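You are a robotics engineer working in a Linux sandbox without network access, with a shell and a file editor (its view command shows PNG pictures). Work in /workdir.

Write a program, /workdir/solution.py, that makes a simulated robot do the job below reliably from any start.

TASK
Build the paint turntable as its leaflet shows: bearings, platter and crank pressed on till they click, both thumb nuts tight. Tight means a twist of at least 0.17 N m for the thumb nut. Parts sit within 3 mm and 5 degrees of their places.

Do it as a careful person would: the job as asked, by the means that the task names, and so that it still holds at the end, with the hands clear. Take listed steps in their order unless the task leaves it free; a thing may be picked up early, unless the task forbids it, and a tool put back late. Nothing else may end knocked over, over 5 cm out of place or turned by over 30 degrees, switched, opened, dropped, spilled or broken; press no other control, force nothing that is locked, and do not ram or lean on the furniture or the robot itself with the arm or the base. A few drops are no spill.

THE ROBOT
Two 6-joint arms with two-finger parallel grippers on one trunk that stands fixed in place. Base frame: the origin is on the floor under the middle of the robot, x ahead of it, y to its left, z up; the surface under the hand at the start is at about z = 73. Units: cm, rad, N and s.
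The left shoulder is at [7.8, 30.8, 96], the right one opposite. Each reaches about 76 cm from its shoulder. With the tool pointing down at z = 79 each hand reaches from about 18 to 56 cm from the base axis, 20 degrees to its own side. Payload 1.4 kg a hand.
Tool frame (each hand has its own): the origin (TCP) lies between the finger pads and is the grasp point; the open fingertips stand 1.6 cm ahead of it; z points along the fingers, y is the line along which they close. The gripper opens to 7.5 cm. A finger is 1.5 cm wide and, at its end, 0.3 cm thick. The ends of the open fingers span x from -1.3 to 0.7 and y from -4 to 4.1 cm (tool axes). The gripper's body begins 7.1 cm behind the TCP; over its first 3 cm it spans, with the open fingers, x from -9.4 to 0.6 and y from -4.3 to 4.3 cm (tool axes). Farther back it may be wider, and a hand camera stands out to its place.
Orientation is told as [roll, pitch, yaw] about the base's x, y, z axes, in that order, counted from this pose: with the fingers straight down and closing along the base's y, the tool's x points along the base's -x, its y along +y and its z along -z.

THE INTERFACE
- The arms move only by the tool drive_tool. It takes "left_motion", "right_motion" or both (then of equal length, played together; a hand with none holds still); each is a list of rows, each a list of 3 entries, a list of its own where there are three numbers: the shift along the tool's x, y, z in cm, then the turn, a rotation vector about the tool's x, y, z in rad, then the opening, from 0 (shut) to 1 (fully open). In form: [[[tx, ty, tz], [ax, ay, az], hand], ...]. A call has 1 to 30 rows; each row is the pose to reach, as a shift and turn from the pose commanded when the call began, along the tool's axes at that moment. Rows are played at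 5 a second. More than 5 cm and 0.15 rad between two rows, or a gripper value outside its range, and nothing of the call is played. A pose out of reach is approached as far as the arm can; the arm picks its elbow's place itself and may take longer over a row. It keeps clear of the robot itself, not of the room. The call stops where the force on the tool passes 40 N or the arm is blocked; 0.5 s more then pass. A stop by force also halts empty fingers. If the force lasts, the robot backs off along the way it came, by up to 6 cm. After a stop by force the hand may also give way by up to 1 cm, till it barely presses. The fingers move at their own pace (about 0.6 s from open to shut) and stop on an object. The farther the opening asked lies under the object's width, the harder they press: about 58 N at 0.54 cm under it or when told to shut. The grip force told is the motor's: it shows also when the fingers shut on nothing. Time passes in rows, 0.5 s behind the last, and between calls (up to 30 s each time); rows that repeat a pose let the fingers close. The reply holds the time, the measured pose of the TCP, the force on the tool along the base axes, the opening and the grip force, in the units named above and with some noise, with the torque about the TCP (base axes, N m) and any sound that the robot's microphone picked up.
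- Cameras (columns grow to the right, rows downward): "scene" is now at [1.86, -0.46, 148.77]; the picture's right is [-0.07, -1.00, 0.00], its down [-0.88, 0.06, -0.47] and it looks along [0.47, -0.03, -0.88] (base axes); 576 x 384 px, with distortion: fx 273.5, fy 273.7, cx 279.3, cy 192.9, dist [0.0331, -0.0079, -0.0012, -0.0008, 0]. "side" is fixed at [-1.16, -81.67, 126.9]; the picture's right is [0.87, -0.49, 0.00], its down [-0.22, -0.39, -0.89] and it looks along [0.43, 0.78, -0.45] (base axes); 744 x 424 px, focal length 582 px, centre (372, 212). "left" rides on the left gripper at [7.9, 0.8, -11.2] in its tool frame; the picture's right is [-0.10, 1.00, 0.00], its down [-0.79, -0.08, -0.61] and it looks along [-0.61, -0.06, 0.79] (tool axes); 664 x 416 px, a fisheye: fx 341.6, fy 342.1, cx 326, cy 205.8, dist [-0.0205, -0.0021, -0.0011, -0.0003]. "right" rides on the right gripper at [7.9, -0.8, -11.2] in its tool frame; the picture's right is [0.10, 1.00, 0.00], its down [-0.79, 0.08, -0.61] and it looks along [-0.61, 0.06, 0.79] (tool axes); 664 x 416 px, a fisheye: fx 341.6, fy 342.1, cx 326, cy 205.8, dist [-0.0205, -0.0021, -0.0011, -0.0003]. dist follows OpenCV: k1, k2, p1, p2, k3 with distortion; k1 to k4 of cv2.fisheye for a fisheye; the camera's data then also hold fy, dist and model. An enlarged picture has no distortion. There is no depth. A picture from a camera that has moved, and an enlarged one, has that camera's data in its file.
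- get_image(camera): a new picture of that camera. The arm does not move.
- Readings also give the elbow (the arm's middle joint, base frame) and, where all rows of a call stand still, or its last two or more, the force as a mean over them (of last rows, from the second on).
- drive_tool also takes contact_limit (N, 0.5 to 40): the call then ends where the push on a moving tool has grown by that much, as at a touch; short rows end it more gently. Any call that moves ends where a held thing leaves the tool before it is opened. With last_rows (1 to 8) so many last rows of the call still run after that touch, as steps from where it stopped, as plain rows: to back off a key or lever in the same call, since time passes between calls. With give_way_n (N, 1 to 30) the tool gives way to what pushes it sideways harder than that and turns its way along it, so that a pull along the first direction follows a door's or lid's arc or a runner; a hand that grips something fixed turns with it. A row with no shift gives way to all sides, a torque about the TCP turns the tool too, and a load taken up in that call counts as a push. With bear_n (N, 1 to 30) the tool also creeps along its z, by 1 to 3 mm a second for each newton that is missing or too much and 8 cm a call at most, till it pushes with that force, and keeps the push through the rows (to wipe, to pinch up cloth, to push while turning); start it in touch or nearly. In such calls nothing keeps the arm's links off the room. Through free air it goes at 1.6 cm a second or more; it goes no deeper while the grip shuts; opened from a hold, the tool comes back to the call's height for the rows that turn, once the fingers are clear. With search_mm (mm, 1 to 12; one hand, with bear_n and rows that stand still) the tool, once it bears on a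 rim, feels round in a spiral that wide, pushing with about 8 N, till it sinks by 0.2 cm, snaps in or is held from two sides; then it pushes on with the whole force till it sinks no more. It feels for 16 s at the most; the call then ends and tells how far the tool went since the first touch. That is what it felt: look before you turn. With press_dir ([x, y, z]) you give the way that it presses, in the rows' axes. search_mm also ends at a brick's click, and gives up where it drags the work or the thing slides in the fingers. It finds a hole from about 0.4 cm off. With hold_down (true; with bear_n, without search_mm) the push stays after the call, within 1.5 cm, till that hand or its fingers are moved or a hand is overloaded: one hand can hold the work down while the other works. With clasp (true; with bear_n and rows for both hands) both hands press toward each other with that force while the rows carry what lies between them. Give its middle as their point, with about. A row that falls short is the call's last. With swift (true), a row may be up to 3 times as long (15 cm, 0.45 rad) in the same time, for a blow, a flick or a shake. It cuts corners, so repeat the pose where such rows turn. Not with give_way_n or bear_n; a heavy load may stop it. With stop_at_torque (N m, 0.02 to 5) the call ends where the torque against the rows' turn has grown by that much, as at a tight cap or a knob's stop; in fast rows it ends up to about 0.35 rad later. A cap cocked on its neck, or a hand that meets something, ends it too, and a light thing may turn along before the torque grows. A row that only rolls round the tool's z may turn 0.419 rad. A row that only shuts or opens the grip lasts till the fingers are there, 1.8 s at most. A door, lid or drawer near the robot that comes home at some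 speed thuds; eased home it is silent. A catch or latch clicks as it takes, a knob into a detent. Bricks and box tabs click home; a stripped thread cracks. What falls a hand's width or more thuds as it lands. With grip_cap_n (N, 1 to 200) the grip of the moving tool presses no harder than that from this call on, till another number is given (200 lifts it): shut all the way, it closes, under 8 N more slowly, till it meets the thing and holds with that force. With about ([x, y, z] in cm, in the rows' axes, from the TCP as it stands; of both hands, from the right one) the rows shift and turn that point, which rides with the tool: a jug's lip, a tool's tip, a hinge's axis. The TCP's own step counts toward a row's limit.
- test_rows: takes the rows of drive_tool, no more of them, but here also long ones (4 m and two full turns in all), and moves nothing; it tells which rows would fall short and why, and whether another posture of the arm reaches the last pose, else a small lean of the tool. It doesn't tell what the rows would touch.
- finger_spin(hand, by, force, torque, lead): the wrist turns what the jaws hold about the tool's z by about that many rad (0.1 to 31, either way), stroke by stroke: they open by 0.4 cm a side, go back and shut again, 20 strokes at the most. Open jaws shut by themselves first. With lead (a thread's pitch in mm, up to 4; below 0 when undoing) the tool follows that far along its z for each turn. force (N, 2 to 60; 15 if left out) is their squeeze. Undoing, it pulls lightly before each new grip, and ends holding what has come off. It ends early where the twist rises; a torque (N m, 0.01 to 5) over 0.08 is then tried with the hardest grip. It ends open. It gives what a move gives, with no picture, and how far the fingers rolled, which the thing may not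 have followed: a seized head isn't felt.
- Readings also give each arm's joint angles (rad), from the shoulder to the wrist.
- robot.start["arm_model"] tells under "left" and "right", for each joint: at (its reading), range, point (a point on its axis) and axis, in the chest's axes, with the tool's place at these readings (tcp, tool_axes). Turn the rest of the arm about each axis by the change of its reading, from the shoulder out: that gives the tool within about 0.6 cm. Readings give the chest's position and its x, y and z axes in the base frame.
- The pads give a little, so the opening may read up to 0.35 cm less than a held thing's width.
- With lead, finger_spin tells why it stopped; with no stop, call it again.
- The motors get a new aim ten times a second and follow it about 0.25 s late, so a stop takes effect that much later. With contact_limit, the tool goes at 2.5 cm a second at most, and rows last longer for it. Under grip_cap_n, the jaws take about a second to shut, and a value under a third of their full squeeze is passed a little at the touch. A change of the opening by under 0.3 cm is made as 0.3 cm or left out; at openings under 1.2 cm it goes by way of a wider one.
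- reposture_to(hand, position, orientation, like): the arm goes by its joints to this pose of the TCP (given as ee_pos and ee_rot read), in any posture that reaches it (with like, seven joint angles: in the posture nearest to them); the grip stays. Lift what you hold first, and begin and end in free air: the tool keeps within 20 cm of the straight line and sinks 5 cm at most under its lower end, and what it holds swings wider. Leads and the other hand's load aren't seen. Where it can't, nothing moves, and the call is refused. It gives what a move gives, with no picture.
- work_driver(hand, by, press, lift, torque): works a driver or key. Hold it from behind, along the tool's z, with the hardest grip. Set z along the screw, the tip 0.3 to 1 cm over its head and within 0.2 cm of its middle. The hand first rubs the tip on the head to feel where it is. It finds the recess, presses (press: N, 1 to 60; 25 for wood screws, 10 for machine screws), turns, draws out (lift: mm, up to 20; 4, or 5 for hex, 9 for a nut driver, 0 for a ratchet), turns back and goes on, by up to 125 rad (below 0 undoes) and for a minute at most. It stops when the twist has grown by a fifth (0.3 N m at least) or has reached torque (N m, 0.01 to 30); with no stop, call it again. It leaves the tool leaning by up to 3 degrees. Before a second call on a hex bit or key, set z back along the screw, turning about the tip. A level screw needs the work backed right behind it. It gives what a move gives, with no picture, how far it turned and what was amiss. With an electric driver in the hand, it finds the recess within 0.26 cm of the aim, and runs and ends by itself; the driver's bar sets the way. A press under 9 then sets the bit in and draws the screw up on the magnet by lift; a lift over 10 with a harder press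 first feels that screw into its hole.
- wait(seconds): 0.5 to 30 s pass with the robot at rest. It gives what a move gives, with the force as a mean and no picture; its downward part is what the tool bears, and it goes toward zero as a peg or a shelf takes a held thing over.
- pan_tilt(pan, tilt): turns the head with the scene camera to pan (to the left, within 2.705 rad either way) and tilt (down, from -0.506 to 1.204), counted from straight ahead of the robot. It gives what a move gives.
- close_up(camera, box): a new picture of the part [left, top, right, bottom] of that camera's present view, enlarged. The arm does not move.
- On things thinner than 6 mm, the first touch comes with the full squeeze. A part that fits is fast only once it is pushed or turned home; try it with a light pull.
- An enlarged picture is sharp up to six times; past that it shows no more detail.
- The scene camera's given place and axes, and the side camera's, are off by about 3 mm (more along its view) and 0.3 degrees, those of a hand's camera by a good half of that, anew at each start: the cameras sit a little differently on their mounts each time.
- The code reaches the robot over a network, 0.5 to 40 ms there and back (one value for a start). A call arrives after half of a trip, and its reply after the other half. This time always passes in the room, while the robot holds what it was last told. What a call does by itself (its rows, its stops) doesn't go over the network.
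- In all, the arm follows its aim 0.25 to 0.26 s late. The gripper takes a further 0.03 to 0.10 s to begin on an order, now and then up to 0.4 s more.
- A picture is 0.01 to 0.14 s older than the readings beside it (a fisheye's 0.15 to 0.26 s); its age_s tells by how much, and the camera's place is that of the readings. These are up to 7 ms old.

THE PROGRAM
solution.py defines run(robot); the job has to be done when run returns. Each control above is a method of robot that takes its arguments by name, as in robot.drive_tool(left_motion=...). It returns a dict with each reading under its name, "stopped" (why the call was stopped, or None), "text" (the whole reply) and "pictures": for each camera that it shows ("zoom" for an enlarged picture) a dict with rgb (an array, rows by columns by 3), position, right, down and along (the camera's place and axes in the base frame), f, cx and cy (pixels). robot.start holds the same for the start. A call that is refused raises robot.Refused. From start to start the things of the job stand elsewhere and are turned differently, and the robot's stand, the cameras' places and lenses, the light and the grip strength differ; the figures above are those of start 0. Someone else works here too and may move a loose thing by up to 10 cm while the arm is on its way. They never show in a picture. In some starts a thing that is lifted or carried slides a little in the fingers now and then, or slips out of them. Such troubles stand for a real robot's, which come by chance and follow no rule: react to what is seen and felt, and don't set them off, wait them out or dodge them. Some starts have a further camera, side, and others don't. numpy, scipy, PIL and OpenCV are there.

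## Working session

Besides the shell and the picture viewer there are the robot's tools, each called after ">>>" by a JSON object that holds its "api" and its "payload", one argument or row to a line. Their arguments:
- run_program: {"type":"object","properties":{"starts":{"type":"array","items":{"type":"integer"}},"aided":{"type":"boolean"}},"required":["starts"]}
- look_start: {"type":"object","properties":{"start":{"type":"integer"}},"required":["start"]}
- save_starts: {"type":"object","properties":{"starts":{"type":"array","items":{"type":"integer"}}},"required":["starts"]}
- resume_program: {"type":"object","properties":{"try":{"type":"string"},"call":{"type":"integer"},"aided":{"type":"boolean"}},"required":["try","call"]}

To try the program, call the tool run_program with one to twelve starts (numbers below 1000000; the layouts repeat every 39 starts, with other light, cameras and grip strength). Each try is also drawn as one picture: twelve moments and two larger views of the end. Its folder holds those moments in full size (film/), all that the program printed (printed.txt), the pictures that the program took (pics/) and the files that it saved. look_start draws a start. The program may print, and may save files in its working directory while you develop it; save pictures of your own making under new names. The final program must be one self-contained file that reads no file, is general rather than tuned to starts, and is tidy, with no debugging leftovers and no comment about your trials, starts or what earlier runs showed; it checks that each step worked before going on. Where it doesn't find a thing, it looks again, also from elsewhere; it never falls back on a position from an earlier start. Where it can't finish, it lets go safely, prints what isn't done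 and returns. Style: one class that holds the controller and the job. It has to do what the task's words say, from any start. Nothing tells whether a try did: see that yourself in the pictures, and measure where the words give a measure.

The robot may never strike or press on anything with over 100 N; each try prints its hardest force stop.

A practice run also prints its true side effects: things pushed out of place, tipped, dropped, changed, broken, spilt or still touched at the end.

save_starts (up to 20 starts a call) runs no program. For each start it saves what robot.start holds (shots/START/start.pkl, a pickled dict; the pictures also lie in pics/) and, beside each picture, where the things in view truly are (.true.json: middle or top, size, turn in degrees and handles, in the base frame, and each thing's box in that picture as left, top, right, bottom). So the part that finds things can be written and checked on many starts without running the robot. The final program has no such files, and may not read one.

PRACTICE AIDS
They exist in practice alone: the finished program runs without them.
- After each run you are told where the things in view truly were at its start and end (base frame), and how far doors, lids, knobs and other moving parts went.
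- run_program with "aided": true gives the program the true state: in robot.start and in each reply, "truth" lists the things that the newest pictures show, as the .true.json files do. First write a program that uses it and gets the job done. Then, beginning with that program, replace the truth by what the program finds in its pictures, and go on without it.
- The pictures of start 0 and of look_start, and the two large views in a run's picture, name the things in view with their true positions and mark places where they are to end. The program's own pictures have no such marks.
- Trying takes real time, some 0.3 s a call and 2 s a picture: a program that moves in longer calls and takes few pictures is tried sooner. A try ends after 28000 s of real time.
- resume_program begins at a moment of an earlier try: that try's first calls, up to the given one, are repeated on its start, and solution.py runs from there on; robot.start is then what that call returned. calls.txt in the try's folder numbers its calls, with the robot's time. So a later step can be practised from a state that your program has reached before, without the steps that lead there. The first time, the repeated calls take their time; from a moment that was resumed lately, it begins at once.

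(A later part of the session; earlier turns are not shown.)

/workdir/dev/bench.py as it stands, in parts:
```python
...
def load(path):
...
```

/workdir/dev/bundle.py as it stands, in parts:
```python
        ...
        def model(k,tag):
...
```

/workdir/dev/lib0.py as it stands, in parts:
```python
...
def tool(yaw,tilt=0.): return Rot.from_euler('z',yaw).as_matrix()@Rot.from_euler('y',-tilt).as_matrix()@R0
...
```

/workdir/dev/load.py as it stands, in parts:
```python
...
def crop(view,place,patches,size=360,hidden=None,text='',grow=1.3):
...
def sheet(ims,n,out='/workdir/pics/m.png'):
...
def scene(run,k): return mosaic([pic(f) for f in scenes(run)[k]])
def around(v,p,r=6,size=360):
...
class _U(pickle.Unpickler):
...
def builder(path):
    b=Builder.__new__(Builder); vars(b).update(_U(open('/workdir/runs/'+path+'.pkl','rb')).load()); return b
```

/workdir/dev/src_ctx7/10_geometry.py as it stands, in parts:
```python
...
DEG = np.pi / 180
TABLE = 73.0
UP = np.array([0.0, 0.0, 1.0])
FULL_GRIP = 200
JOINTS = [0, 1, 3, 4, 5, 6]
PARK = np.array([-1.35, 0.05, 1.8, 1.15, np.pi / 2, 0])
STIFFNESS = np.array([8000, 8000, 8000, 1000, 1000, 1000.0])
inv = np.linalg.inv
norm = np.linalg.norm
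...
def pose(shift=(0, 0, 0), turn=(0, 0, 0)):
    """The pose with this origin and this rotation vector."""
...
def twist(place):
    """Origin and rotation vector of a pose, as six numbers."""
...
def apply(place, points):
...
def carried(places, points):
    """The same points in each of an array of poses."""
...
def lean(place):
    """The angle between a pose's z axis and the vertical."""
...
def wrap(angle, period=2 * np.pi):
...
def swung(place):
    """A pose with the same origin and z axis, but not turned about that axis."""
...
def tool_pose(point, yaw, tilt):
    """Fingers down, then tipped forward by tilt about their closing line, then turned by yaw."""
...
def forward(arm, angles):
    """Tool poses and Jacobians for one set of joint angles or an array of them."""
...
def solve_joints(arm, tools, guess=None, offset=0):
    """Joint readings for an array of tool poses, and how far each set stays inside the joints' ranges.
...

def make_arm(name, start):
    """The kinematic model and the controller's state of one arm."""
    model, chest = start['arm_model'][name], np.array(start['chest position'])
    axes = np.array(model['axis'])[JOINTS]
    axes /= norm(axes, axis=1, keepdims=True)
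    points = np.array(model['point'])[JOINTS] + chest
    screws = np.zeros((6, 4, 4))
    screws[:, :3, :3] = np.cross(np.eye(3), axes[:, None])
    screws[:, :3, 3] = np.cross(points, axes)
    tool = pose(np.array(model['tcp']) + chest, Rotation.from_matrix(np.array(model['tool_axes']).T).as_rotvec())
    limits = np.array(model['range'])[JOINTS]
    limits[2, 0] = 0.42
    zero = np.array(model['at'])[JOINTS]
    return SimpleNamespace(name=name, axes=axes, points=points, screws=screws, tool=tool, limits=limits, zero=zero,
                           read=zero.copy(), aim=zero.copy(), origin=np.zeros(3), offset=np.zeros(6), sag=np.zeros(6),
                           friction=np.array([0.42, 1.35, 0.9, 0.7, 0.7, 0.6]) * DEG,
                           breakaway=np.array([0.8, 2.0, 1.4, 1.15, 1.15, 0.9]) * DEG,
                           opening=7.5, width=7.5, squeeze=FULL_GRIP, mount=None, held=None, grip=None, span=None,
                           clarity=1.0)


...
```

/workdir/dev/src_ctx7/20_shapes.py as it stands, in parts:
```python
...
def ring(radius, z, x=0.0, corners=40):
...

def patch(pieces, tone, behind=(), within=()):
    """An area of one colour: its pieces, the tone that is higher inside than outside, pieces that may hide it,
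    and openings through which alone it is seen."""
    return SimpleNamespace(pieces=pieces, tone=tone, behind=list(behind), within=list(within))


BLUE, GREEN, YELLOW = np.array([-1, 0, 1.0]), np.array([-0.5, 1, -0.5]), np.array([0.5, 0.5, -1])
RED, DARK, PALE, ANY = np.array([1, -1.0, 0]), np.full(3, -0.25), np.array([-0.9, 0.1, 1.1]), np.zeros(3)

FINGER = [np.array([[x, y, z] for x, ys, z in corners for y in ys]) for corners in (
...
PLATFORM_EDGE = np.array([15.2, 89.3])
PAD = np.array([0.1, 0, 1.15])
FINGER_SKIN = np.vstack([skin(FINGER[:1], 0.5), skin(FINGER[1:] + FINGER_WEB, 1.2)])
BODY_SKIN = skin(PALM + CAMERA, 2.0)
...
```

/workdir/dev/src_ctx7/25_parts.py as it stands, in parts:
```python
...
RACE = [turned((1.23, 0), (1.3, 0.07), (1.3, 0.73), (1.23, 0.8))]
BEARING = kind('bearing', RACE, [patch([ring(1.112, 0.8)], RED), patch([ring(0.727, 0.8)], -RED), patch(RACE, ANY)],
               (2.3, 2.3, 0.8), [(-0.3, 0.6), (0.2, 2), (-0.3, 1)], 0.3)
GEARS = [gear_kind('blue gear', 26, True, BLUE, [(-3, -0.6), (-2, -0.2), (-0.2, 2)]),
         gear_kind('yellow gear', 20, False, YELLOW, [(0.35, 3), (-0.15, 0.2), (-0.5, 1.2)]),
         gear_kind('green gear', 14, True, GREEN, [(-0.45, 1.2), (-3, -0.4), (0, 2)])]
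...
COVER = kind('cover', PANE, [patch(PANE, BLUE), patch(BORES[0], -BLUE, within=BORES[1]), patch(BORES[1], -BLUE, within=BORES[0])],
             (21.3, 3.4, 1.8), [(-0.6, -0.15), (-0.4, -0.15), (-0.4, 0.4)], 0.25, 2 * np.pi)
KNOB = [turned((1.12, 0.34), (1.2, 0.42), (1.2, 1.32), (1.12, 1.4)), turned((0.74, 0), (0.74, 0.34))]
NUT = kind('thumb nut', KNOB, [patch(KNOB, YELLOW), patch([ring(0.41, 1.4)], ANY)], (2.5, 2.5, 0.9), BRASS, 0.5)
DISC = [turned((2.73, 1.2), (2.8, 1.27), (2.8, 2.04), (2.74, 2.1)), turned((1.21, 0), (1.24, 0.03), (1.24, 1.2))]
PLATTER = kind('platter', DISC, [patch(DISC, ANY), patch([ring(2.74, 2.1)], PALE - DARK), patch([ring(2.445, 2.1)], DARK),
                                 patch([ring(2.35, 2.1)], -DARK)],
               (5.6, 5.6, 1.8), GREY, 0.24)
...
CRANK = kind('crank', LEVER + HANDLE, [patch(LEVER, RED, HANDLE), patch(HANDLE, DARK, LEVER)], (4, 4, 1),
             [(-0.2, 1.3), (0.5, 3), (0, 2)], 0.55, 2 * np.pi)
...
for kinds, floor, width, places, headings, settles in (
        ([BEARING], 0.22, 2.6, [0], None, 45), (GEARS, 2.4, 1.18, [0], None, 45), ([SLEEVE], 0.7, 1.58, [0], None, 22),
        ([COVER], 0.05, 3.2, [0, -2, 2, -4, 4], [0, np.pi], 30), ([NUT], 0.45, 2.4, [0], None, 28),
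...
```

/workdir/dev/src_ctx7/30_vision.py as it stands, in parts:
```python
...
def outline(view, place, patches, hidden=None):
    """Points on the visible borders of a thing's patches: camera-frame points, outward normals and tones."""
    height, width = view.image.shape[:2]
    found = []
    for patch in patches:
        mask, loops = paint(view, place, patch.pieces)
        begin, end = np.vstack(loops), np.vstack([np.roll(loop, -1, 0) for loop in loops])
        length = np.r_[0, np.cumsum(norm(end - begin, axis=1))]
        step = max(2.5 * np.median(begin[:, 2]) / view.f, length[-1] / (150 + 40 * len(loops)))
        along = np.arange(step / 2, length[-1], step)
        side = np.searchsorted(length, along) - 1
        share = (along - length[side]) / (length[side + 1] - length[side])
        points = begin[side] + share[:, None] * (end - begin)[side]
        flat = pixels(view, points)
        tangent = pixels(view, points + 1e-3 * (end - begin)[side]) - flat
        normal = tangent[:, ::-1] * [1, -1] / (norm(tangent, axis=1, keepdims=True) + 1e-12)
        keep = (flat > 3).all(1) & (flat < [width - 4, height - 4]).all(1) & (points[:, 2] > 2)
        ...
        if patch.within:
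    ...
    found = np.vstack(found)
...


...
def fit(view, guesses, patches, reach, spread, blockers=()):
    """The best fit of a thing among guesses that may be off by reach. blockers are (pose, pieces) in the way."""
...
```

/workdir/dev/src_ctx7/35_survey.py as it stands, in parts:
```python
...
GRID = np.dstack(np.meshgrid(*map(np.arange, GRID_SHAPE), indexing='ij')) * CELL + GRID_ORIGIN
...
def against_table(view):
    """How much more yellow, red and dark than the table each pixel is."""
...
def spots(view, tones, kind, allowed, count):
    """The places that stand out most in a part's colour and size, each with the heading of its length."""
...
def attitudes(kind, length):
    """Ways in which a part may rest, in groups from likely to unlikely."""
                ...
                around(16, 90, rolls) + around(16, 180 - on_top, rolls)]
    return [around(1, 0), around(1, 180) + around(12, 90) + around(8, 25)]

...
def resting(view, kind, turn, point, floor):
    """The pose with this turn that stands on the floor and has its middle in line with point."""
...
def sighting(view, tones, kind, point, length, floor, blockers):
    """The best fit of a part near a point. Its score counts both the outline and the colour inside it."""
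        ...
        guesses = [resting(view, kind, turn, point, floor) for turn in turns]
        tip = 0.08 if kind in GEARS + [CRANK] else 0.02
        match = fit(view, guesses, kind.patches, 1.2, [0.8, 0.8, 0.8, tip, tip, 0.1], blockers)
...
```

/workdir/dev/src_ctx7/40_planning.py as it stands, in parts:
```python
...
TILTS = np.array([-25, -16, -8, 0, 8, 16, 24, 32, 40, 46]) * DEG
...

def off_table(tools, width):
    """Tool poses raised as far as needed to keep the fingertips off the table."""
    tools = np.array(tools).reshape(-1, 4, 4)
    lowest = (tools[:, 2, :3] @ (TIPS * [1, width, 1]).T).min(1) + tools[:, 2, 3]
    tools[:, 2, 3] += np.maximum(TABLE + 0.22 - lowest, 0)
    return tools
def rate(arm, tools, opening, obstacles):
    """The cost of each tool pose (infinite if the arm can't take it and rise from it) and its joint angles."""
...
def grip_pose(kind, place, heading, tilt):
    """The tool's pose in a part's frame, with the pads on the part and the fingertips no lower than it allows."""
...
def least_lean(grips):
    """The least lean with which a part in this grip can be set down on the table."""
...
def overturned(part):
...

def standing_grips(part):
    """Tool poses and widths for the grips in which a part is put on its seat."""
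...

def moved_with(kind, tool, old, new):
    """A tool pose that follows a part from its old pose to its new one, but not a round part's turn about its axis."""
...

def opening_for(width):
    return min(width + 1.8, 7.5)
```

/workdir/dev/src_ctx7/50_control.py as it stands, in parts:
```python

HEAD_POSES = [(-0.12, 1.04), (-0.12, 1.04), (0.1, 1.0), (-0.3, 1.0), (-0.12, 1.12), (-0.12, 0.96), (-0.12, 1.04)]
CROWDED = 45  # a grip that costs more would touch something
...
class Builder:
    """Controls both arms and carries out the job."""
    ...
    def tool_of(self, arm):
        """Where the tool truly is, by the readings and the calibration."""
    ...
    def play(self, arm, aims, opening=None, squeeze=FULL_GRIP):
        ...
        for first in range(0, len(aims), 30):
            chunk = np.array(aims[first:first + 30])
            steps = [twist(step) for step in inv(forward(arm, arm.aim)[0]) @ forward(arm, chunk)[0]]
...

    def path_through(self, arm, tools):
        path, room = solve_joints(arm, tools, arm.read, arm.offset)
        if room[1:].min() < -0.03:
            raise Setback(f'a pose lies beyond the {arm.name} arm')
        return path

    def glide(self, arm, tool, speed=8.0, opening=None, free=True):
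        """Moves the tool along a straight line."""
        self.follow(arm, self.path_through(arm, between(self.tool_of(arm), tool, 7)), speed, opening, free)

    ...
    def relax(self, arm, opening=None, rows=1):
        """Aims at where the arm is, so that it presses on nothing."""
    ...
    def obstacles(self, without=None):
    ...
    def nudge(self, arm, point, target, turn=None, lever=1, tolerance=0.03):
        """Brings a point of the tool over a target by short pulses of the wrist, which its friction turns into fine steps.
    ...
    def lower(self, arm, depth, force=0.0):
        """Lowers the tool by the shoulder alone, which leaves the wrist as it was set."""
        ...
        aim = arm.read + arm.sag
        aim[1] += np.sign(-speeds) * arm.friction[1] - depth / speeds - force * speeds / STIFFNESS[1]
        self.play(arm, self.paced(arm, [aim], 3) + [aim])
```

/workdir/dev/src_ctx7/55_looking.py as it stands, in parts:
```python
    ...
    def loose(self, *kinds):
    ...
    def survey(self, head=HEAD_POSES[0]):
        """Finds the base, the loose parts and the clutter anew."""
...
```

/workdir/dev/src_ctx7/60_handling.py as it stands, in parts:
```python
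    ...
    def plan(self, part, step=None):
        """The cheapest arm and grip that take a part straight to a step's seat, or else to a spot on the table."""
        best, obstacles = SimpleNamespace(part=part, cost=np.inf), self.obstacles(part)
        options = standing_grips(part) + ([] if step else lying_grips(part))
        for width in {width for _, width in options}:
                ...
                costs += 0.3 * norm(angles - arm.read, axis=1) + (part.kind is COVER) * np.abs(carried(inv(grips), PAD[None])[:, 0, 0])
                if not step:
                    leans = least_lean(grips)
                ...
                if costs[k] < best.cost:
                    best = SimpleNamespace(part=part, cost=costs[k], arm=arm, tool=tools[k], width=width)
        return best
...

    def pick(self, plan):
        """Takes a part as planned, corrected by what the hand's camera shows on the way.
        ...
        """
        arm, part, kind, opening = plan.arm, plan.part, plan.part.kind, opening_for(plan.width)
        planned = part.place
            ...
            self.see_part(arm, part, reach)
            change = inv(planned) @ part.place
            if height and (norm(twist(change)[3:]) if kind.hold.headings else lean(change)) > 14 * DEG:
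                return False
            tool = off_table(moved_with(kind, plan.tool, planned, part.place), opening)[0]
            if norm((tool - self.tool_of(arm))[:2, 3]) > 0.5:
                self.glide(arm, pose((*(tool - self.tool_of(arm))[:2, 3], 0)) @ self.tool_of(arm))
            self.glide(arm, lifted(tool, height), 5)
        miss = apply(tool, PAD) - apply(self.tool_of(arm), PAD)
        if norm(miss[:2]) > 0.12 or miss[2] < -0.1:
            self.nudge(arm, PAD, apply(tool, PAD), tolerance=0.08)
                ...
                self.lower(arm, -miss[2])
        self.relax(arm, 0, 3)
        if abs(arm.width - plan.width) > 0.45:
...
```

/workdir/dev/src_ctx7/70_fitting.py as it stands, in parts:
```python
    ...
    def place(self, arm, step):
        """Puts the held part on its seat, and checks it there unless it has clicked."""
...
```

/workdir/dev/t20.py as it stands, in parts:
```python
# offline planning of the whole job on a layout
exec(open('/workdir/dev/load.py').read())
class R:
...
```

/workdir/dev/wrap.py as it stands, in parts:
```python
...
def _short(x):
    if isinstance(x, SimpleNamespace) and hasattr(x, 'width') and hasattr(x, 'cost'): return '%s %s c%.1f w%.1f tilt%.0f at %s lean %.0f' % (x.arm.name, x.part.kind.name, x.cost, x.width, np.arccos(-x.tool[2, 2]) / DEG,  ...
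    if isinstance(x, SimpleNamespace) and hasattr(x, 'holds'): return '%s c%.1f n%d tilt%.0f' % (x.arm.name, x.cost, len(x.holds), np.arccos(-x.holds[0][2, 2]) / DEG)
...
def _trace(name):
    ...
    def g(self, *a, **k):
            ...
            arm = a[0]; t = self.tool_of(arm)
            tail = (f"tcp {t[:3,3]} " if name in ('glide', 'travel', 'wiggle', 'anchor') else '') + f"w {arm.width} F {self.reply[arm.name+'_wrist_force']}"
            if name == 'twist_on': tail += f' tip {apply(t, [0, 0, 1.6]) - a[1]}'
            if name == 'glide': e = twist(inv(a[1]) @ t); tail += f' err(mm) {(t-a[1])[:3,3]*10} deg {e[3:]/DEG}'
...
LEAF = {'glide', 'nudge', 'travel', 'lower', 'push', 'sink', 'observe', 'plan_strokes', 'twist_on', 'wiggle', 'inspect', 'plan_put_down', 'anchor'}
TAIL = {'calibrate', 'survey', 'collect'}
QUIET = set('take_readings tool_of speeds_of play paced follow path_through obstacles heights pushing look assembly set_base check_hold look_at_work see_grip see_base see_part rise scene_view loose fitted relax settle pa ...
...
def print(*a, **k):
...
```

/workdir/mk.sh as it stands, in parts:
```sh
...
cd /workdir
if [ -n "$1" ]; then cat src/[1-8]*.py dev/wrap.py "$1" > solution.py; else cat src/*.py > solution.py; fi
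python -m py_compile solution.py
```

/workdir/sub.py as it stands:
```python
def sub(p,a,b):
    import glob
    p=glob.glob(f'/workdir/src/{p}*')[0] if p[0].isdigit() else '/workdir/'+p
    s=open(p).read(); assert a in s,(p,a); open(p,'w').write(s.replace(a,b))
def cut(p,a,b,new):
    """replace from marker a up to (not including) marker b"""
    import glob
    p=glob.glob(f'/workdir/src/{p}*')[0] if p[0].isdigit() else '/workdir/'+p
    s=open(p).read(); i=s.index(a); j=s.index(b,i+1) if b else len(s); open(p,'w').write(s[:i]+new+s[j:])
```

```bash
cd /workdir && cat > /tmp/e.py <<'E'
from sub import *
# --- reach fallback
sub('10', '''def make_arm(name, start):''', '''def nearest_joints(arm, tool, guess):
    """The readings within the joints' ranges that come nearest to a pose; its tilt gives way before the pads' place."""
    def misses(angles):
        return twist(inv(tool @ pose(PAD)) @ forward(arm, angles + arm.offset)[0] @ pose(PAD)) * [1, 1, 1, 2, 2, 2]

    low, high = arm.limits.T
    return least_squares(misses, np.clip(guess, low + 1e-4, high - 1e-4), bounds=(low, high)).x


def make_arm(name, start):''')
sub('10', '''    limits = np.array(model['range'])[JOINTS]
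    limits[2, 0] = 0.42
''', '''    limits = np.array(model['range'])[JOINTS] + [0.01, -0.01]
    stops = limits.copy()
    limits[2, 0], stops[2, 0] = 0.42, 0.33  # the elbow is never stretched quite straight
''')
sub('10', "limits=limits, zero=zero,", "limits=limits, stops=stops, zero=zero,")
sub('10', "FULL_GRIP = 200\n", "FULL_GRIP = 200\nPAD = np.array([0.1, 0, 1.15])  # the middle of the grip, in the tool's frame\n")
sub('20', "PAD = np.array([0.1, 0, 1.15])\n", "")
cut('50', "    def path_through(self, arm, tools):", "    def glide(", '''    def path_through(self, arm, tools):
        """Joint readings that take the tool from where it is through these poses, or as near to them as it gets."""
        path, room = solve_joints(arm, tools, arm.read, arm.offset)
        path[0] = arm.read
        for k in np.flatnonzero(room[1:] < -0.02) + 1:
            path[k] = nearest_joints(arm, tools[k], path[k - 1])
        return path

''')
sub('50', "chunk = np.array(aims[first:first + 30])", "chunk = np.clip(aims[first:first + 30], *arm.stops.T)")
sub('50', "aim[1] += np.sign(-speeds) * arm.friction[1] - depth / speeds - force * speeds / STIFFNESS[1]",
    "aim[1] -= (depth + (1 if depth >= 0 else -1) * abs(speeds) * arm.friction[1]) / speeds + force * speeds / STIFFNESS[1]")
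sub('50', "HEAD_POSES = [(-0.12, 1.04), (-0.12, 1.04), (0.1, 1.0), (-0.3, 1.0), (-0.12, 1.12), (-0.12, 0.96), (-0.12, 1.04)]",
    "HEAD_POSES = 2 * [(-0.12, 1.04), (-0.12, 1.12), (0.1, 1.0), (-0.3, 1.0), (-0.12, 0.96)]")
# --- grips carry their opening
cut('40', "def standing_grips(part):", "def moved_with(", '''def opening_for(width):
    return min(width + 1.8, 7.5)


def standing_grips(part):
    """Groups of (tool poses, width, opening, cost) for the grips in which a part is put on its seat.

    If there is room, the fingers open wider than a gear's teeth, so that they cannot tip it over.
    """
    kind, width = part.kind, part.kind.hold.width
    holds = np.array([grip_pose(kind, place, heading, tilt) for place in kind.hold.places
                      for heading in kind.hold.headings or np.arange(24) * 15 * DEG for tilt in TILTS])
    tools = (part.place if kind.hold.headings else swung(part.place)) @ holds
    openings = [(opening_for(2 * kind.corners[:, 0].max() - 0.5), 0), (opening_for(width), 5)] if kind in GEARS \\
        else [(opening_for(width), 0)]
    return [] if overturned(part) else [(tools, width, opening, cost) for opening, cost in openings]


def lying_grips(part):
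    """Groups of (tool poses, width, opening, cost) for grips across a part that does not stand."""
    kind, axes, rolls = part.kind, part.place[:3, :3].T, [0]
    if lean(part.place) < 12 * DEG:
        return []
    if kind is CRANK:
        spans = [([line], (x, 0, 0.8), width) for line, x, width in zip(axes, (1.23, 0, 0), (4.46, 2, 1.6)) if abs(line[2]) < 0.3]
    elif kind is COVER:
        spans = [([line], (0, 0, 0.4), width) for line, width in zip(axes[1:], (3.2, 0.8)) if abs(line[2]) < 0.3]
    else:
        radii = norm(kind.corners[:, :2], axis=1)
        lines = ring(1, 0, corners=24)[:12] if abs(axes[2, 2]) > 0.98 else [np.cross(UP, axes[2])]
        spans = [(lines, (0, 0, kind.corners[radii > radii.max() - 0.02, 2].mean()), 2 * radii.max())]
        rolls = [0] if len(lines) > 1 else [0, -0.2, 0.2, -0.4, 0.4]
    return [(np.array([pose(apply(part.place, middle), roll * axes[2])
                       @ tool_pose((0, 0, 0), np.arctan2(line[1], line[0]) + side, tilt) @ pose(0.2 * UP - PAD)
                       for line in lines for side in (-np.pi / 2, np.pi / 2) for tilt in np.arange(-28, 57, 4) * DEG]),
             width, opening_for(width), 8 * abs(roll)) for lines, middle, width in spans for roll in rolls]


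''')
cut('40', "\n\ndef opening_for(width):\n    return min(width + 1.8, 7.5)\n\n\ndef standing", "def standing", "\n\ndef opening_for(width):\n    return min(width + 1.8, 7.5)\n\n\n")
s=open('src/40_planning.py').read()
tail="\n\ndef opening_for(width):\n    return min(width + 1.8, 7.5)\n"
assert s.endswith(tail); open('src/40_planning.py','w').write(s[:-len(tail)])
cut('60', "        options = standing_grips(part)", "                if not step:", '''        for tools, width, opening, extra in standing_grips(part) + ([] if step else lying_grips(part)):
            grips, wanted, tools = inv(tools) @ part.place, tools, off_table(tools, opening)
            for arm in self.arms:
                costs, angles = rate(arm, tools, opening, obstacles)
                costs += extra + 0.3 * norm(angles - arm.read, axis=1) + (np.maximum((tools - wanted)[:, 2, 3] - 0.3, 0) / 0.15) ** 2
                if part.kind is COVER:
                    costs += np.abs(carried(inv(grips), PAD[None])[:, 0, 0])
''')
sub('60', "tool=tools[k], width=width)", "tool=tools[k], width=width, opening=opening)")
sub('60', "plan.part.kind, opening_for(plan.width)", "plan.part.kind, plan.opening")
cut('60', "            change = inv(planned) @ part.place", "            if norm((tool - self.tool_of", '''            tool = off_table(moved_with(kind, plan.tool, planned, part.place), opening)[0]
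            change = inv(planned) @ part.place
            if height and ((norm(twist(change)[3:]) if kind.hold.headings else lean(change)) > 14 * DEG
                           or rate(arm, tool[None], opening, self.obstacles(part))[0][0] > plan.cost + 25):
                return False
''')
cut('60', "        miss = apply(tool, PAD) - apply(self.tool_of(arm), PAD)", "        self.relax(arm, 0, 3)", '''        self.close_in(arm, apply(tool, PAD), 0.2 if kind in GEARS else 0.5)
''')
sub('60', "    def pick(self, plan):", '''    def close_in(self, arm, point, leeway):
        """Brings the pads to a point in fine steps; they may end too low by leeway."""
        for _ in range(3):
            miss = point - apply(self.tool_of(arm), PAD)
            if norm(miss[:2]) < 0.12 and -0.12 < miss[2] < leeway:
                return
            self.nudge(arm, PAD, point, tolerance=0.08)
            miss = point - apply(self.tool_of(arm), PAD)
            if not -0.12 < miss[2] < leeway:
                self.lower(arm, -miss[2])

    def pick(self, plan):''')
sub('25', "(GEARS, 2.4, 1.18, [0], None, 45)", "(GEARS, 2.5, 1.18, [0], None, 45)")
sub('dev/wrap.py', "if name in ('glide', 'travel', 'wiggle', 'anchor')", "if name in ('glide', 'travel', 'wiggle', 'anchor', 'lower')")
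sub('dev/wrap.py', "            if name == 'twist_on':", "            if name == 'close_in': tail += f' d(mm) {(apply(t,PAD)-a[1])*10}'\n            if name == 'twist_on':")
sub('dev/wrap.py', "TAIL = {'calibrate', 'survey', 'collect'}", "TAIL = {'calibrate', 'survey', 'collect', 'close_in'}")
sub('dev/wrap.py', "'%s %s c%.1f w%.1f tilt%.0f at %s lean %.0f' % (x.arm.name, x.part.kind.name, x.cost, x.width,", "'%s %s c%.1f w%.1f o%.1f tilt%.0f at %s lean %.0f' % (x.arm.name, x.part.kind.name, x.cost, x.width, x.opening,")
sub('dev/load.py', "b=Builder.__new__(Builder); vars(b).update(_U(open('/workdir/runs/'+path+'.pkl','rb')).load()); return b",
 "b=Builder.__new__(Builder); vars(b).update(_U(open('/workdir/runs/'+path+'.pkl','rb')).load())\n    for a in b.arms: a.stops=getattr(a,'stops',a.limits)\n    return b")
E
python /tmp/e.py && tail -30 src/40_planning.py && cat > dev/t33.py <<'E'
exec(open('/workdir/dev/load.py').read())
b=builder('038_start3/ck0365')
v=scene('038_start3',-1); b.scene_view=lambda *a:v; b.survey()
g=b.loose(GEARS[2])[0]; t=time.time()
p=b.plan(g); print(p.cost,p.arm.name,p.tool,least_lean(inv(p.tool)@g.place)/DEG,time.time()-t)
E
python dev/t33.py; python dev/t20.py 0 1 2 3 4 5 6 7 8 9 10 11 12 21
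```

```text
def moved_with(kind, tool, old, new):
    """A tool pose that follows a part from its old pose to its new one, but not a round part's turn about its axis."""
    if kind.hold.headings:
        return new @ inv(old) @ tool
    return pose(new[:3, 3], np.cross(old[:3, 2], new[:3, 2])) @ pose(-old[:3, 3]) @ tool


def squared(kind, grip, pivot):
    """A part's pose in the tool's frame once the pads have centred its pivot and turned it flat against them."""
    if kind.hold.headings:
        across = grip[:3, np.abs(grip[1, :3]).argmax()]
        across = across * np.sign(across[1])
    else:
        across, pivot = np.array([0, 1, 0]) - grip[1, 2] * grip[:3, 2], pivot * UP
    pivot = apply(grip, pivot)
    return pose(pivot * [1, 0, 1], np.cross(across / norm(across), [0, 1, 0])) @ pose(-pivot) @ grip


def sits(step, local):
    """Whether a part with this pose on the base is at its place, or started there if it has yet to be driven home."""
    allowance = step.entry - step.seat[2, 3] - 0.1 if step.kind in (NUT, *CLICKING) else 0.25
    return local is not None and abs(local[2, 3] - step.seat[2, 3]) < allowance and lean(local) < 0.1


def tight(twists):
    """Whether these readings of a nut's twist, good to about 0.06 N m each, bear out the 0.17 N m that is asked."""
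    second, highest = sorted([0, 0, *twists])[-2:]
    return highest > 0.27 or second > 0.2
11.306310253237864 right [[ 0.23 -0.92  0.32 61.73]
 [-0.73  0.05  0.68  7.87]
 [-0.64 -0.39 -0.66 75.64]
 [ 0.    0.    0.    1.  ]] 22.855798777056947 0.12473177909851074
0: beR2 beR5 be- blR2 yeR81[r6 w4.4 l9]R1 grR1 slR1 slR2 coR2 thR1/r5n21t0 thR2/r5n21t0 plL3 cr[r17 w1.6 l90][l6 w4.5 l12]R2 11s
1: beR6 beR5 beR4 blR9 yeL8 grR3 slL6 sl[l6 w1.6 l0]R3 coR6 thR7/l17n9t40 thR3/r9n17t24 plR5 cr[r17 w4.5 l91][r6 w4.5 l13]R3 9s
2: beL3 beR3 beL4 blR7 yeL7 grL4 slL3 slR1 coR4 thL4/l9n17t24 thR2/r5n21t8 plL7 cr[r6 w4.5 l16]R2 6s
3: beR2 beL10 be- blR3 yeR1 grR6 slL5 slL11 coR2 thR2/r6n21t8 thR3/r5n21t0 plR2 cr[r6 w4.5 l15]R2 5s
4: beR3 beL7 be- blR2 yeR2 grR5 slL3 slR2 coR3 thR3/l10n17t24 thR3/r6n21t8 plL4 cr[r17 w1.6 l90][r6 w4.5 l16]R2 9s
5: beR2 beR3 beR6 blR5 yeR2 grR5 slR1 slL4 coR2 thR1/r5n21t0 thR2/r5n21t8 plR8 cr[r17 w1.6 l90][r6 w4.5 l16]R2 8s
6: beR2 beR2 beR9 blR1 yeR1 grR1 slL2 slR5 coR2 thR1/r5n21t0 thR1/r5n21t0 plR1 cr[r6 w4.5 l15]R1 5s
7: beR2 beR2 beR2 blR1 yeR1 grR1 slR1 slR1 coR2 thR1/r5n21t0 thR14/r5n21t0 plL2 cr[r6 w4.5 l15]R2 6s
8: beR2 beR2 beR2 blR1 yeR2 grR4 slR1 slR7 coR2 thR1/r5n21t0 thR2/r5n21t0 plR2 cr[r6 w4.5 l16]R1 5s
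9: beR2 beR3 beR3 blR1 yeR3 grR1 slR1 slR1 coR2 thR2/r5n21t0 thR4/r5n21t0 plR6 cr[r17 w1.6 l90][r6 w4.5 l16]R1 8s
10: beR2 beR2 beR3 blR8 yeR2 grR1 slR1 slR3 coR2 thR1/r5n21t8 thR2/r5n21t0 plR4 cr[r19 w1.6 l90][r6 w4.5 l12]R1 8s
11: beR2 beR3 beL14 blR1 yeR1 grR1 slR2 slR7 coR2 thR1/r5n21t0 thR1/r5n21t0 plR1 cr[r6 w4.5 l16]R1 5s
12: beL2 beL4 beR7 blR2 yeR1 grR1 slL1 slL9 coR2 thR1/r5n21t0 thR2/r5n21t0 plL1 cr[l8 w4.5 l17]R2 6s
21: beR3 beR2 beL5 blR3 yeR1 gr[l10 w3.2 l40]R2 slR3 slR1 coR2 thR4/l7n21t16 thR1/r5n21t0 plL3 cr[r6 w4.5 l11]R1 7s
```

```bash
cd /workdir && cat > /tmp/e.py <<'E'
from sub import *
sub('40', '''def off_table(tools, width):
    """Tool poses raised as far as needed to keep the fingertips off the table."""
''', '''def off_table(tools, width, part=None):
    """Tool poses raised as far as needed to keep the fingertips off the table, whose height a part on it tells best."""
    table = min(apply(part.place, part.kind.corners)[:, 2].min(), TABLE + 0.3) if part else TABLE
''')
sub('40', "np.maximum(TABLE + 0.22 - lowest, 0)", "np.maximum(table + 0.22 - lowest, 0)")
sub('60', "tools, off_table(tools, opening)", "tools, off_table(tools, opening, part)")
sub('60', "part.place), opening)[0]", "part.place), opening, part)[0]")
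cut('20', "def patch(pieces", "\n\nBLUE, GREEN", '''def patch(pieces, tone, behind=(), within=(), facing=0):
    """An area of one colour: its pieces, the tone that is higher inside than outside, pieces that may hide it,
    openings through which alone it is seen, and 1 or -1 if it is seen only from above or only from below."""
    return SimpleNamespace(pieces=pieces, tone=tone, behind=list(behind), within=list(within), facing=facing)
''')
sub('30', '''    found = []
    for patch in patches:
        mask, loops''', '''    found, eye = [np.zeros((0, 8))], apply(inv(place), view.camera[:3, 3])
    for patch in patches:
        if patch.facing * (eye - patch.pieces[0][0])[2] < 0.2 * abs(patch.facing) * norm(eye):
            continue
        mask, loops''')
sub('25', "[patch([ring(1.112, 0.8)], RED), patch([ring(0.727, 0.8)], -RED), patch(RACE, ANY)]", "[patch([ring(1.112, 0.8)], RED, facing=1), patch([ring(0.727, 0.8)], -RED, facing=1), patch(RACE, ANY)]")
sub('25', "[patch(KNOB, YELLOW), patch([ring(0.41, 1.4)], ANY)]", "[patch(KNOB, YELLOW), patch([ring(0.41, 1.4)], ANY, facing=1), patch([ring(0.41, 0)], ANY, facing=-1)]")
sub('25', "patch([ring(2.74, 2.1)], PALE - DARK), patch([ring(2.445, 2.1)], DARK),\n                                 patch([ring(2.35, 2.1)], -DARK)]", "patch([ring(2.74, 2.1)], PALE - DARK, facing=1),\n                                 patch([ring(2.445, 2.1)], DARK, facing=1), patch([ring(2.35, 2.1)], -DARK, facing=1)]")
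sub('35', "return [around(1, 0), around(1, 180) + around(12, 90) + around(8, 25)]", "return [around(1, 0), around(1, 180), around(24, 90) + around(8, 25) + around(8, 155)]")
sub('35', "tip = 0.08 if kind in GEARS + [CRANK] else 0.02", "tip = 0.1 if len(turns) > 2 else 0.02")
E
python /tmp/e.py; cat > dev/t29.py <<'E'
exec(open('/workdir/dev/load.py').read())
ims=[]
for k in (3,4,5):
    v=scene('038_start26',k); t=against_table(v); p=np.array([22.6,-14.3,74.2])
    ims+=[around(v,p,3)]
    print(spots(v,t,NUT,np.abs(GRID-[22,-14]).max(2)<8,3))
    for turns in attitudes(NUT,0):
        m=fit(v,[resting(v,NUT,x,p,73) for x in turns],NUT.patches,1.2,[.8,.8,.8,.1,.1,.1]); print(m.score,lean(m.place)/DEG); ims.append(crop(v,m.place,NUT.patches))
    print(sighting(v,t,NUT,p,0,73,[]).score)
sheet(ims,4)
E
python dev/t29.py
```

```text
[(array([ 23.  , -14.25,  73.9 ]), np.float64(0.0)), (array([27. , -9.5, 73.9]), np.float64(0.0)), (array([26.  , -6.25, 73.9 ]), np.float64(0.0))]
0.2976936376100391 1.1697894275913934
0.2845580760754274 176.2652542045802
0.634296989092303 86.43558580489452
0.634296989092303
[(array([ 23.  , -14.25,  73.9 ]), np.float64(0.0)), (array([27. , -9.5, 73.9]), np.float64(0.0)), (array([26.75, -7.5 , 73.9 ]), np.float64(0.0))]
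0.30122168104381447 0.6642906133455212
0.29858523714898005 175.45119747218615
0.6226607845155215 86.49666476736749
0.6226607845155215
[(array([ 23.  , -14.25,  73.9 ]), np.float64(0.0)), (array([27.  , -9.25, 73.9 ]), np.float64(0.0)), (array([ 25.25, -10.25,  73.9 ]), np.float64(0.0))]
0.25721274776060077 2.3002088004747048
0.26566537606546003 178.0949454980271
0.6436162335167557 86.58750032244319
0.6436162335167557
```

View /workdir/pics/m.png

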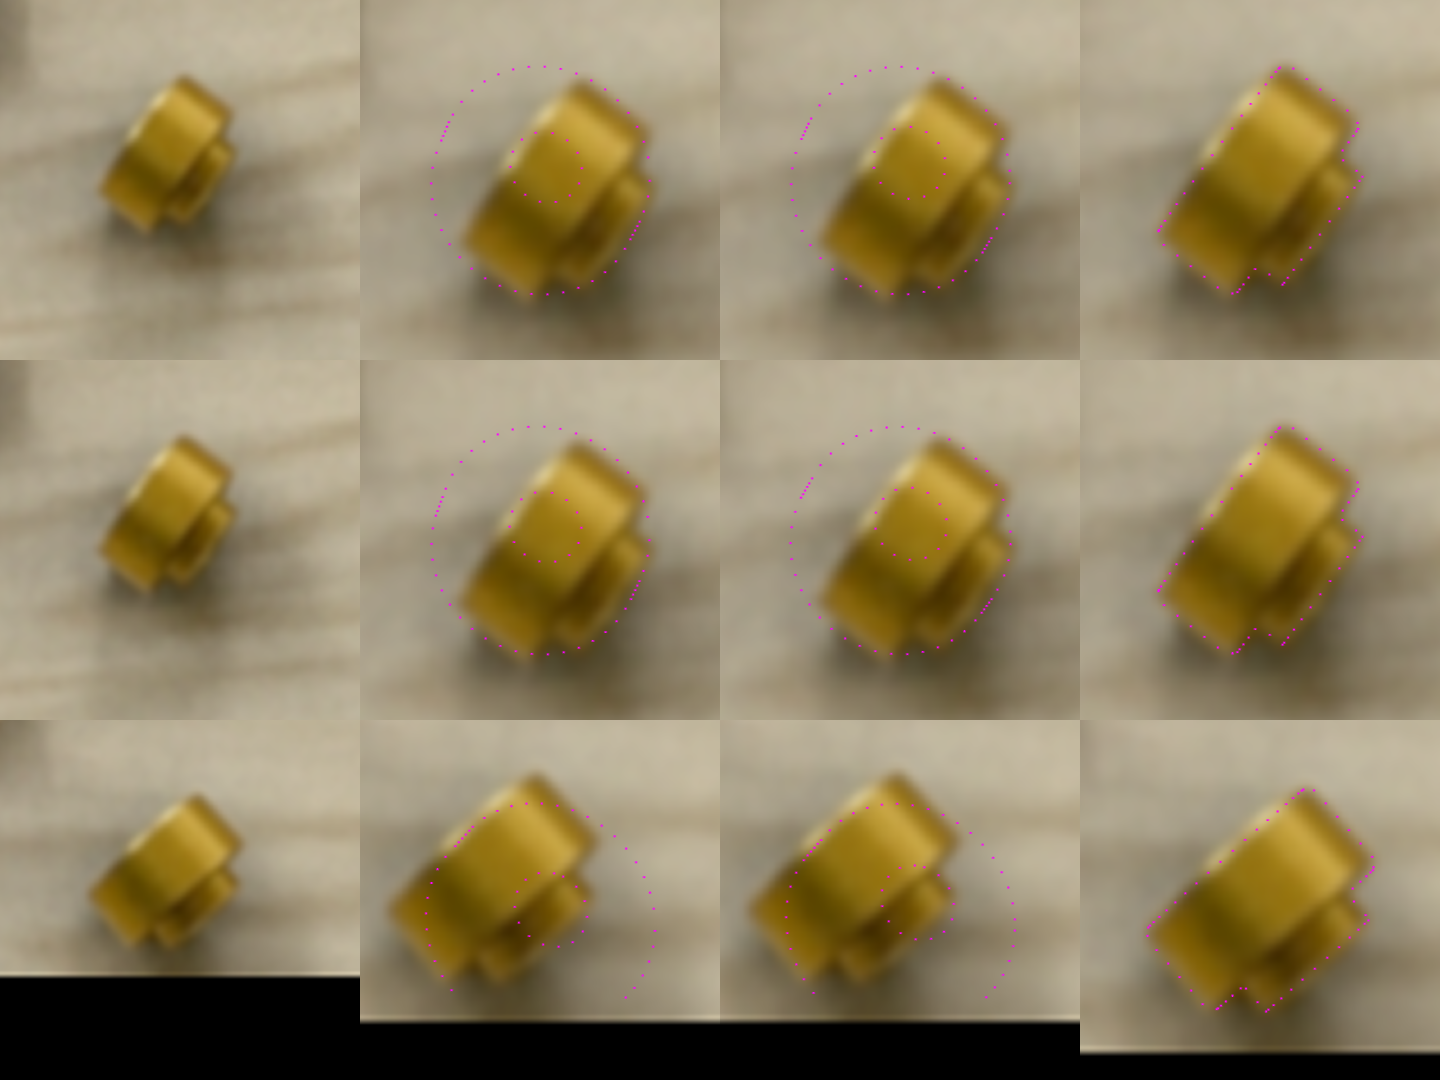

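```bash
cd /workdir && grep -n "lean \(1[0-9]\|2[0-9]\)\." runs/038_start1/log.txt | grep "part " | head -5 | sed 's/  */ /g' | cut -c1-200; cat dev/bench.py; grep -n "Setback" runs/038_start{1,5,35,21,37,26}/log.txt | grep PRINT | cut -c1-170
```

```text
474:[ 443 546.9] observe(left) w 1.5 F [-12.8, 6.8, 1.1] part [-9.35 0.53 3.01] lean 21.3 hd 152.6
1342:[1339 1980.8] lower(right, 0.76, 1) w 4.42 F [-1.4, -0.5, 4.4] part [21.9 -8.41 -1.46] lean 10.9 hd 160.8
exec(open('/workdir/dev/load.py').read())
KINDS={k.name:k for k in KIT}
def kind_of(f):
    p=f['patches'][0].pieces[0]
    for k in KIT:
        q=k.patches[0].pieces
        if k is not BASE and len(q)==len(f['patches'][0].pieces) and q[0].shape==p.shape and np.allclose(q[0],p,atol=.03): return k
    n=sum(len(x.pieces) for x in f['patches'])
    if p.shape==DISC[0].shape and abs(p[:,2].max()-2.1)<.01: return PLATTER
    return None
def load(path):
    d=pickle.load(open(path,'rb'))
    v=make_view(dict(rgb=cv2.imdecode(d['jpg'],1),f=d['f'],cx=d['centre'][0],cy=d['centre'][1]),d['camera'])
    return v,d['fits']
def cases(pattern,kinds=None,every=1):
    n=0
    for path in sorted(glob.glob('/workdir/runs/'+pattern+'/v*.pkl')):
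        d=pickle.load(open(path,'rb'))
        for i,f in enumerate(d['fits']):
            k=kind_of(f); name=k.name if k else 'base' if len(f['patches'])>1 else 'fingers'
            if kinds and name not in kinds: continue
            n+=1
            if n%every: continue
            yield path[14:-4].replace('_start','.').replace('/v',':'),load(path)[0],f,k,name
def refit(v,f,k): return fit(v,f['guesses'],k.patches if k else f['patches'],f['reach'],f['spread'],f['blockers'])
runs/038_start1/log.txt:476:[ 443  546.9] PRINT Setback: a pose lies beyond the left arm.
runs/038_start1/log.txt:582:[ 550  677.9] PRINT Setback: the sleeve is not where it was.
runs/038_start1/log.txt:767:[ 703  872.9] PRINT Setback: the right arm stopped: stopped in row 6 (right hand): the held thing left the tool; the commanded pose is now the
runs/038_start21/log.txt:646:[ 572  688.2] PRINT Setback: the thumb nut is not where it was.
runs/038_start21/log.txt:709:[ 629  778.7] PRINT Setback: the left arm stopped: out of reach.
runs/038_start21/log.txt:736:[ 653  829.1] PRINT Setback: the left arm stopped: out of reach.
runs/038_start21/log.txt:763:[ 676  877.9] PRINT Setback: the left arm stopped: out of reach.
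runs/038_start37/log.txt:940:[ 864 1323.3] PRINT Setback: a pose lies beyond the right arm.
runs/038_start37/log.txt:943:[ 865 1324.7] PRINT Setback: a pose lies beyond the right arm.
runs/038_start37/log.txt:946:[ 866 1326.1] PRINT Setback: a pose lies beyond the right arm.
runs/038_start37/log.txt:949:[ 867 1327.4] PRINT Setback: a pose lies beyond the right arm.
runs/038_start37/log.txt:952:[ 868 1328.7] PRINT Setback: a pose lies beyond the right arm.
runs/038_start37/log.txt:955:[ 869 1330.1] PRINT Setback: a pose lies beyond the right arm.
runs/038_start37/log.txt:958:[ 870 1331.4] PRINT Setback: a pose lies beyond the right arm.
runs/038_start37/log.txt:961:[ 871 1332.7] PRINT Setback: a pose lies beyond the right arm.
runs/038_start37/log.txt:964:[ 872 1334.1] PRINT Setback: a pose lies beyond the right arm.
runs/038_start37/log.txt:967:[ 873 1335.4] PRINT Setback: a pose lies beyond the right arm.
runs/038_start26/log.txt:751:[ 670  944.5] PRINT Setback: the right arm stopped: stopped in row 6 (right hand): the held thing left the tool; the commanded pose is now th
runs/038_start26/log.txt:876:[ 725 1019.5] PRINT Setback: no thumb nut is in sight.
runs/038_start26/log.txt:1000:[ 771 1086.9] PRINT Setback: no thumb nut is in sight.
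runs/038_start26/log.txt:1128:[ 821 1157.3] PRINT Setback: no thumb nut is in sight.
runs/038_start26/log.txt:1252:[ 869 1226.3] PRINT Setback: no thumb nut is in sight.
runs/038_start26/log.txt:1376:[ 920 1295.2] PRINT Setback: no thumb nut is in sight.
runs/038_start26/log.txt:1500:[ 966 1363.5] PRINT Setback: no thumb nut is in sight.
```

```bash
cd /workdir && sed -n 452,476p runs/038_start1/log.txt | sed 's/  */ /g' | cut -c1-190; python mont.py pics/m.png 2 1 runs/038_start1/v43[5-9].jpg runs/038_start1/v44[0-3].jpg
```

```text
[ 433 533.4] nudge(left, [ 0.69 -0. 2.43], [59.3 2.23 78.39], None, 9) w 1.5 F [2.4, -1.2, -0.4] pulses 8 d(mm) [ 1.55 -0.81 6.2 ] brk [1.47 1.4 0.9 ]
[ 435 534.4] fit pic435 score 0.70 n 70 d(mm) [ 0.06 -0.05 -0.01] (deg) [-0.02 -0.04 0.02] at [59.46 2.16 79.01] lean 0.1
[ 435 534.4] fit pic435 score 0.59 n 199 d(mm) [-0.3 -0.01 -0.46] (deg) [-0.12 0.05 -0.21] at [58.11 -7.14 74.52] lean 0.2
[ 435 534.4] fit pic435 score 0.55 n 317 d(mm) [-0.11 -0.09 0.57] (deg) [-0.13 0.32 0.14] at [58.68 -2.91 74.09] lean 0.3
[ 435 534.4] fit pic435 score 0.52 n 465 d(mm) [-0.03 0.07 0.62] (deg) [ 0.13 -0.14 0.17] at [58.12 -7.14 74.58] lean 0.1
[ 435 534.4] observe(left, False) w 1.5 F [1.6, -0.3, -0.5] part [-9.39 0.16 4.42] lean 0.1 hd 149.8
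[ 436 537.1] lower(left, 0.72, 1.00) w 1.5 F [-4.6, 3.1, 2.5] part [-9.44 -0.03 3.73] lean 0.6 hd 149.7
[ 437 539.7] glide(left, [58.61 2.44 80.06], 3) tcp [58.59 2.4 80.82] w 1.5 F [8.9, -6.2, 3.0] err(mm) [-0.23 -0.44 7.55] deg [-0.1 0.06 -0.04]
[ 437 539.7] sink(left, sleeve, 3.05) w 1.5 F [8.9, -6.2, 3.0] part [-9.44 -0.02 3.8 ] lean 0.1 hd 149.8
[ 439 540.8] fit pic439 score 0.64 n 70 d(mm) [ 0.02 -0.04 -0.02] (deg) [-0.02 -0.05 -0.01] at [59.3 2.23 78.39] lean 0.1
[ 439 540.8] fit pic439 score 0.60 n 175 d(mm) [ 0.19 -0.07 -0.23] (deg) [-0.16 0.14 -0.21] at [58.11 -7.15 74.56] lean 0.2
[ 439 540.8] fit pic439 score 0.56 n 318 d(mm) [-0.06 -0.08 0.54] (deg) [-0.12 0.45 -0.04] at [58.67 -2.92 74.13] lean 0.3
[ 439 540.8] fit pic439 score 0.53 n 447 d(mm) [-0.03 0.06 0.61] (deg) [ 0.2 -0.15 0.15] at [58.12 -7.15 74.62] lean 0.1
[ 439 540.8] observe(left) w 1.5 F [8.9, -5.9, 2.9] part [-9.46 -0.01 3.77] lean 0.0 hd 149.8
[ 440 544.3] wiggle(left) tcp [58.56 2.41 80.5 ] w 1.5 F [1.8, -2.5, 0.2]
[ 441 545.8] glide(left, [58.62 2.43 80.1 ], 3) tcp [58.6 2.38 80.16] w 1.5 F [-11.9, 6.8, 1.6] err(mm) [-0.14 -0.5 0.57] deg [-0.07 0.19 0.01]
[ 441 545.8] sink(left, sleeve, 3.05) w 1.5 F [-11.9, 6.8, 1.6] part [-9.43 -0.02 3.1 ] lean 0.2 hd 149.8
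[ 443 546.9] fit pic443 score 0.36 n 70 d(mm) [ 0.03 -0.07 -0.08] (deg) [-0.02 -0.04 -0.01] at [59.31 2.2 77.73] lean 0.2
[ 443 546.9] fit pic443 score 0.50 n 69 d(mm) [ 1.88 -5.39 -1.79] (deg) [-19.65 -8.37 1.37] at [59.84 2.03 77.55] lean 21.2
[ 443 546.9] fit pic443 score 0.58 n 158 d(mm) [ 0.24 -0.28 -1.06] (deg) [-0.26 0.08 -0.16] at [58.09 -7.17 74.51] lean 0.2
[ 443 546.9] fit pic443 score 0.57 n 310 d(mm) [-0.19 -0.25 0.31] (deg) [-0.19 0.32 0.01] at [58.67 -2.94 74.05] lean 0.2
[ 443 546.9] fit pic443 score 0.53 n 428 d(mm) [-0.01 0.33 0.28] (deg) [ 0.16 -0.12 0.16] at [58.12 -7.18 74.54] lean 0.0
[ 443 546.9] observe(left) w 1.5 F [-12.8, 6.8, 1.1] part [-9.35 0.53 3.01] lean 21.3 hd 152.6
[ 443 546.9] !! glide Setback a pose lies beyond the left arm
[ 443 546.9] PRINT Setback: a pose lies beyond the left arm.
```

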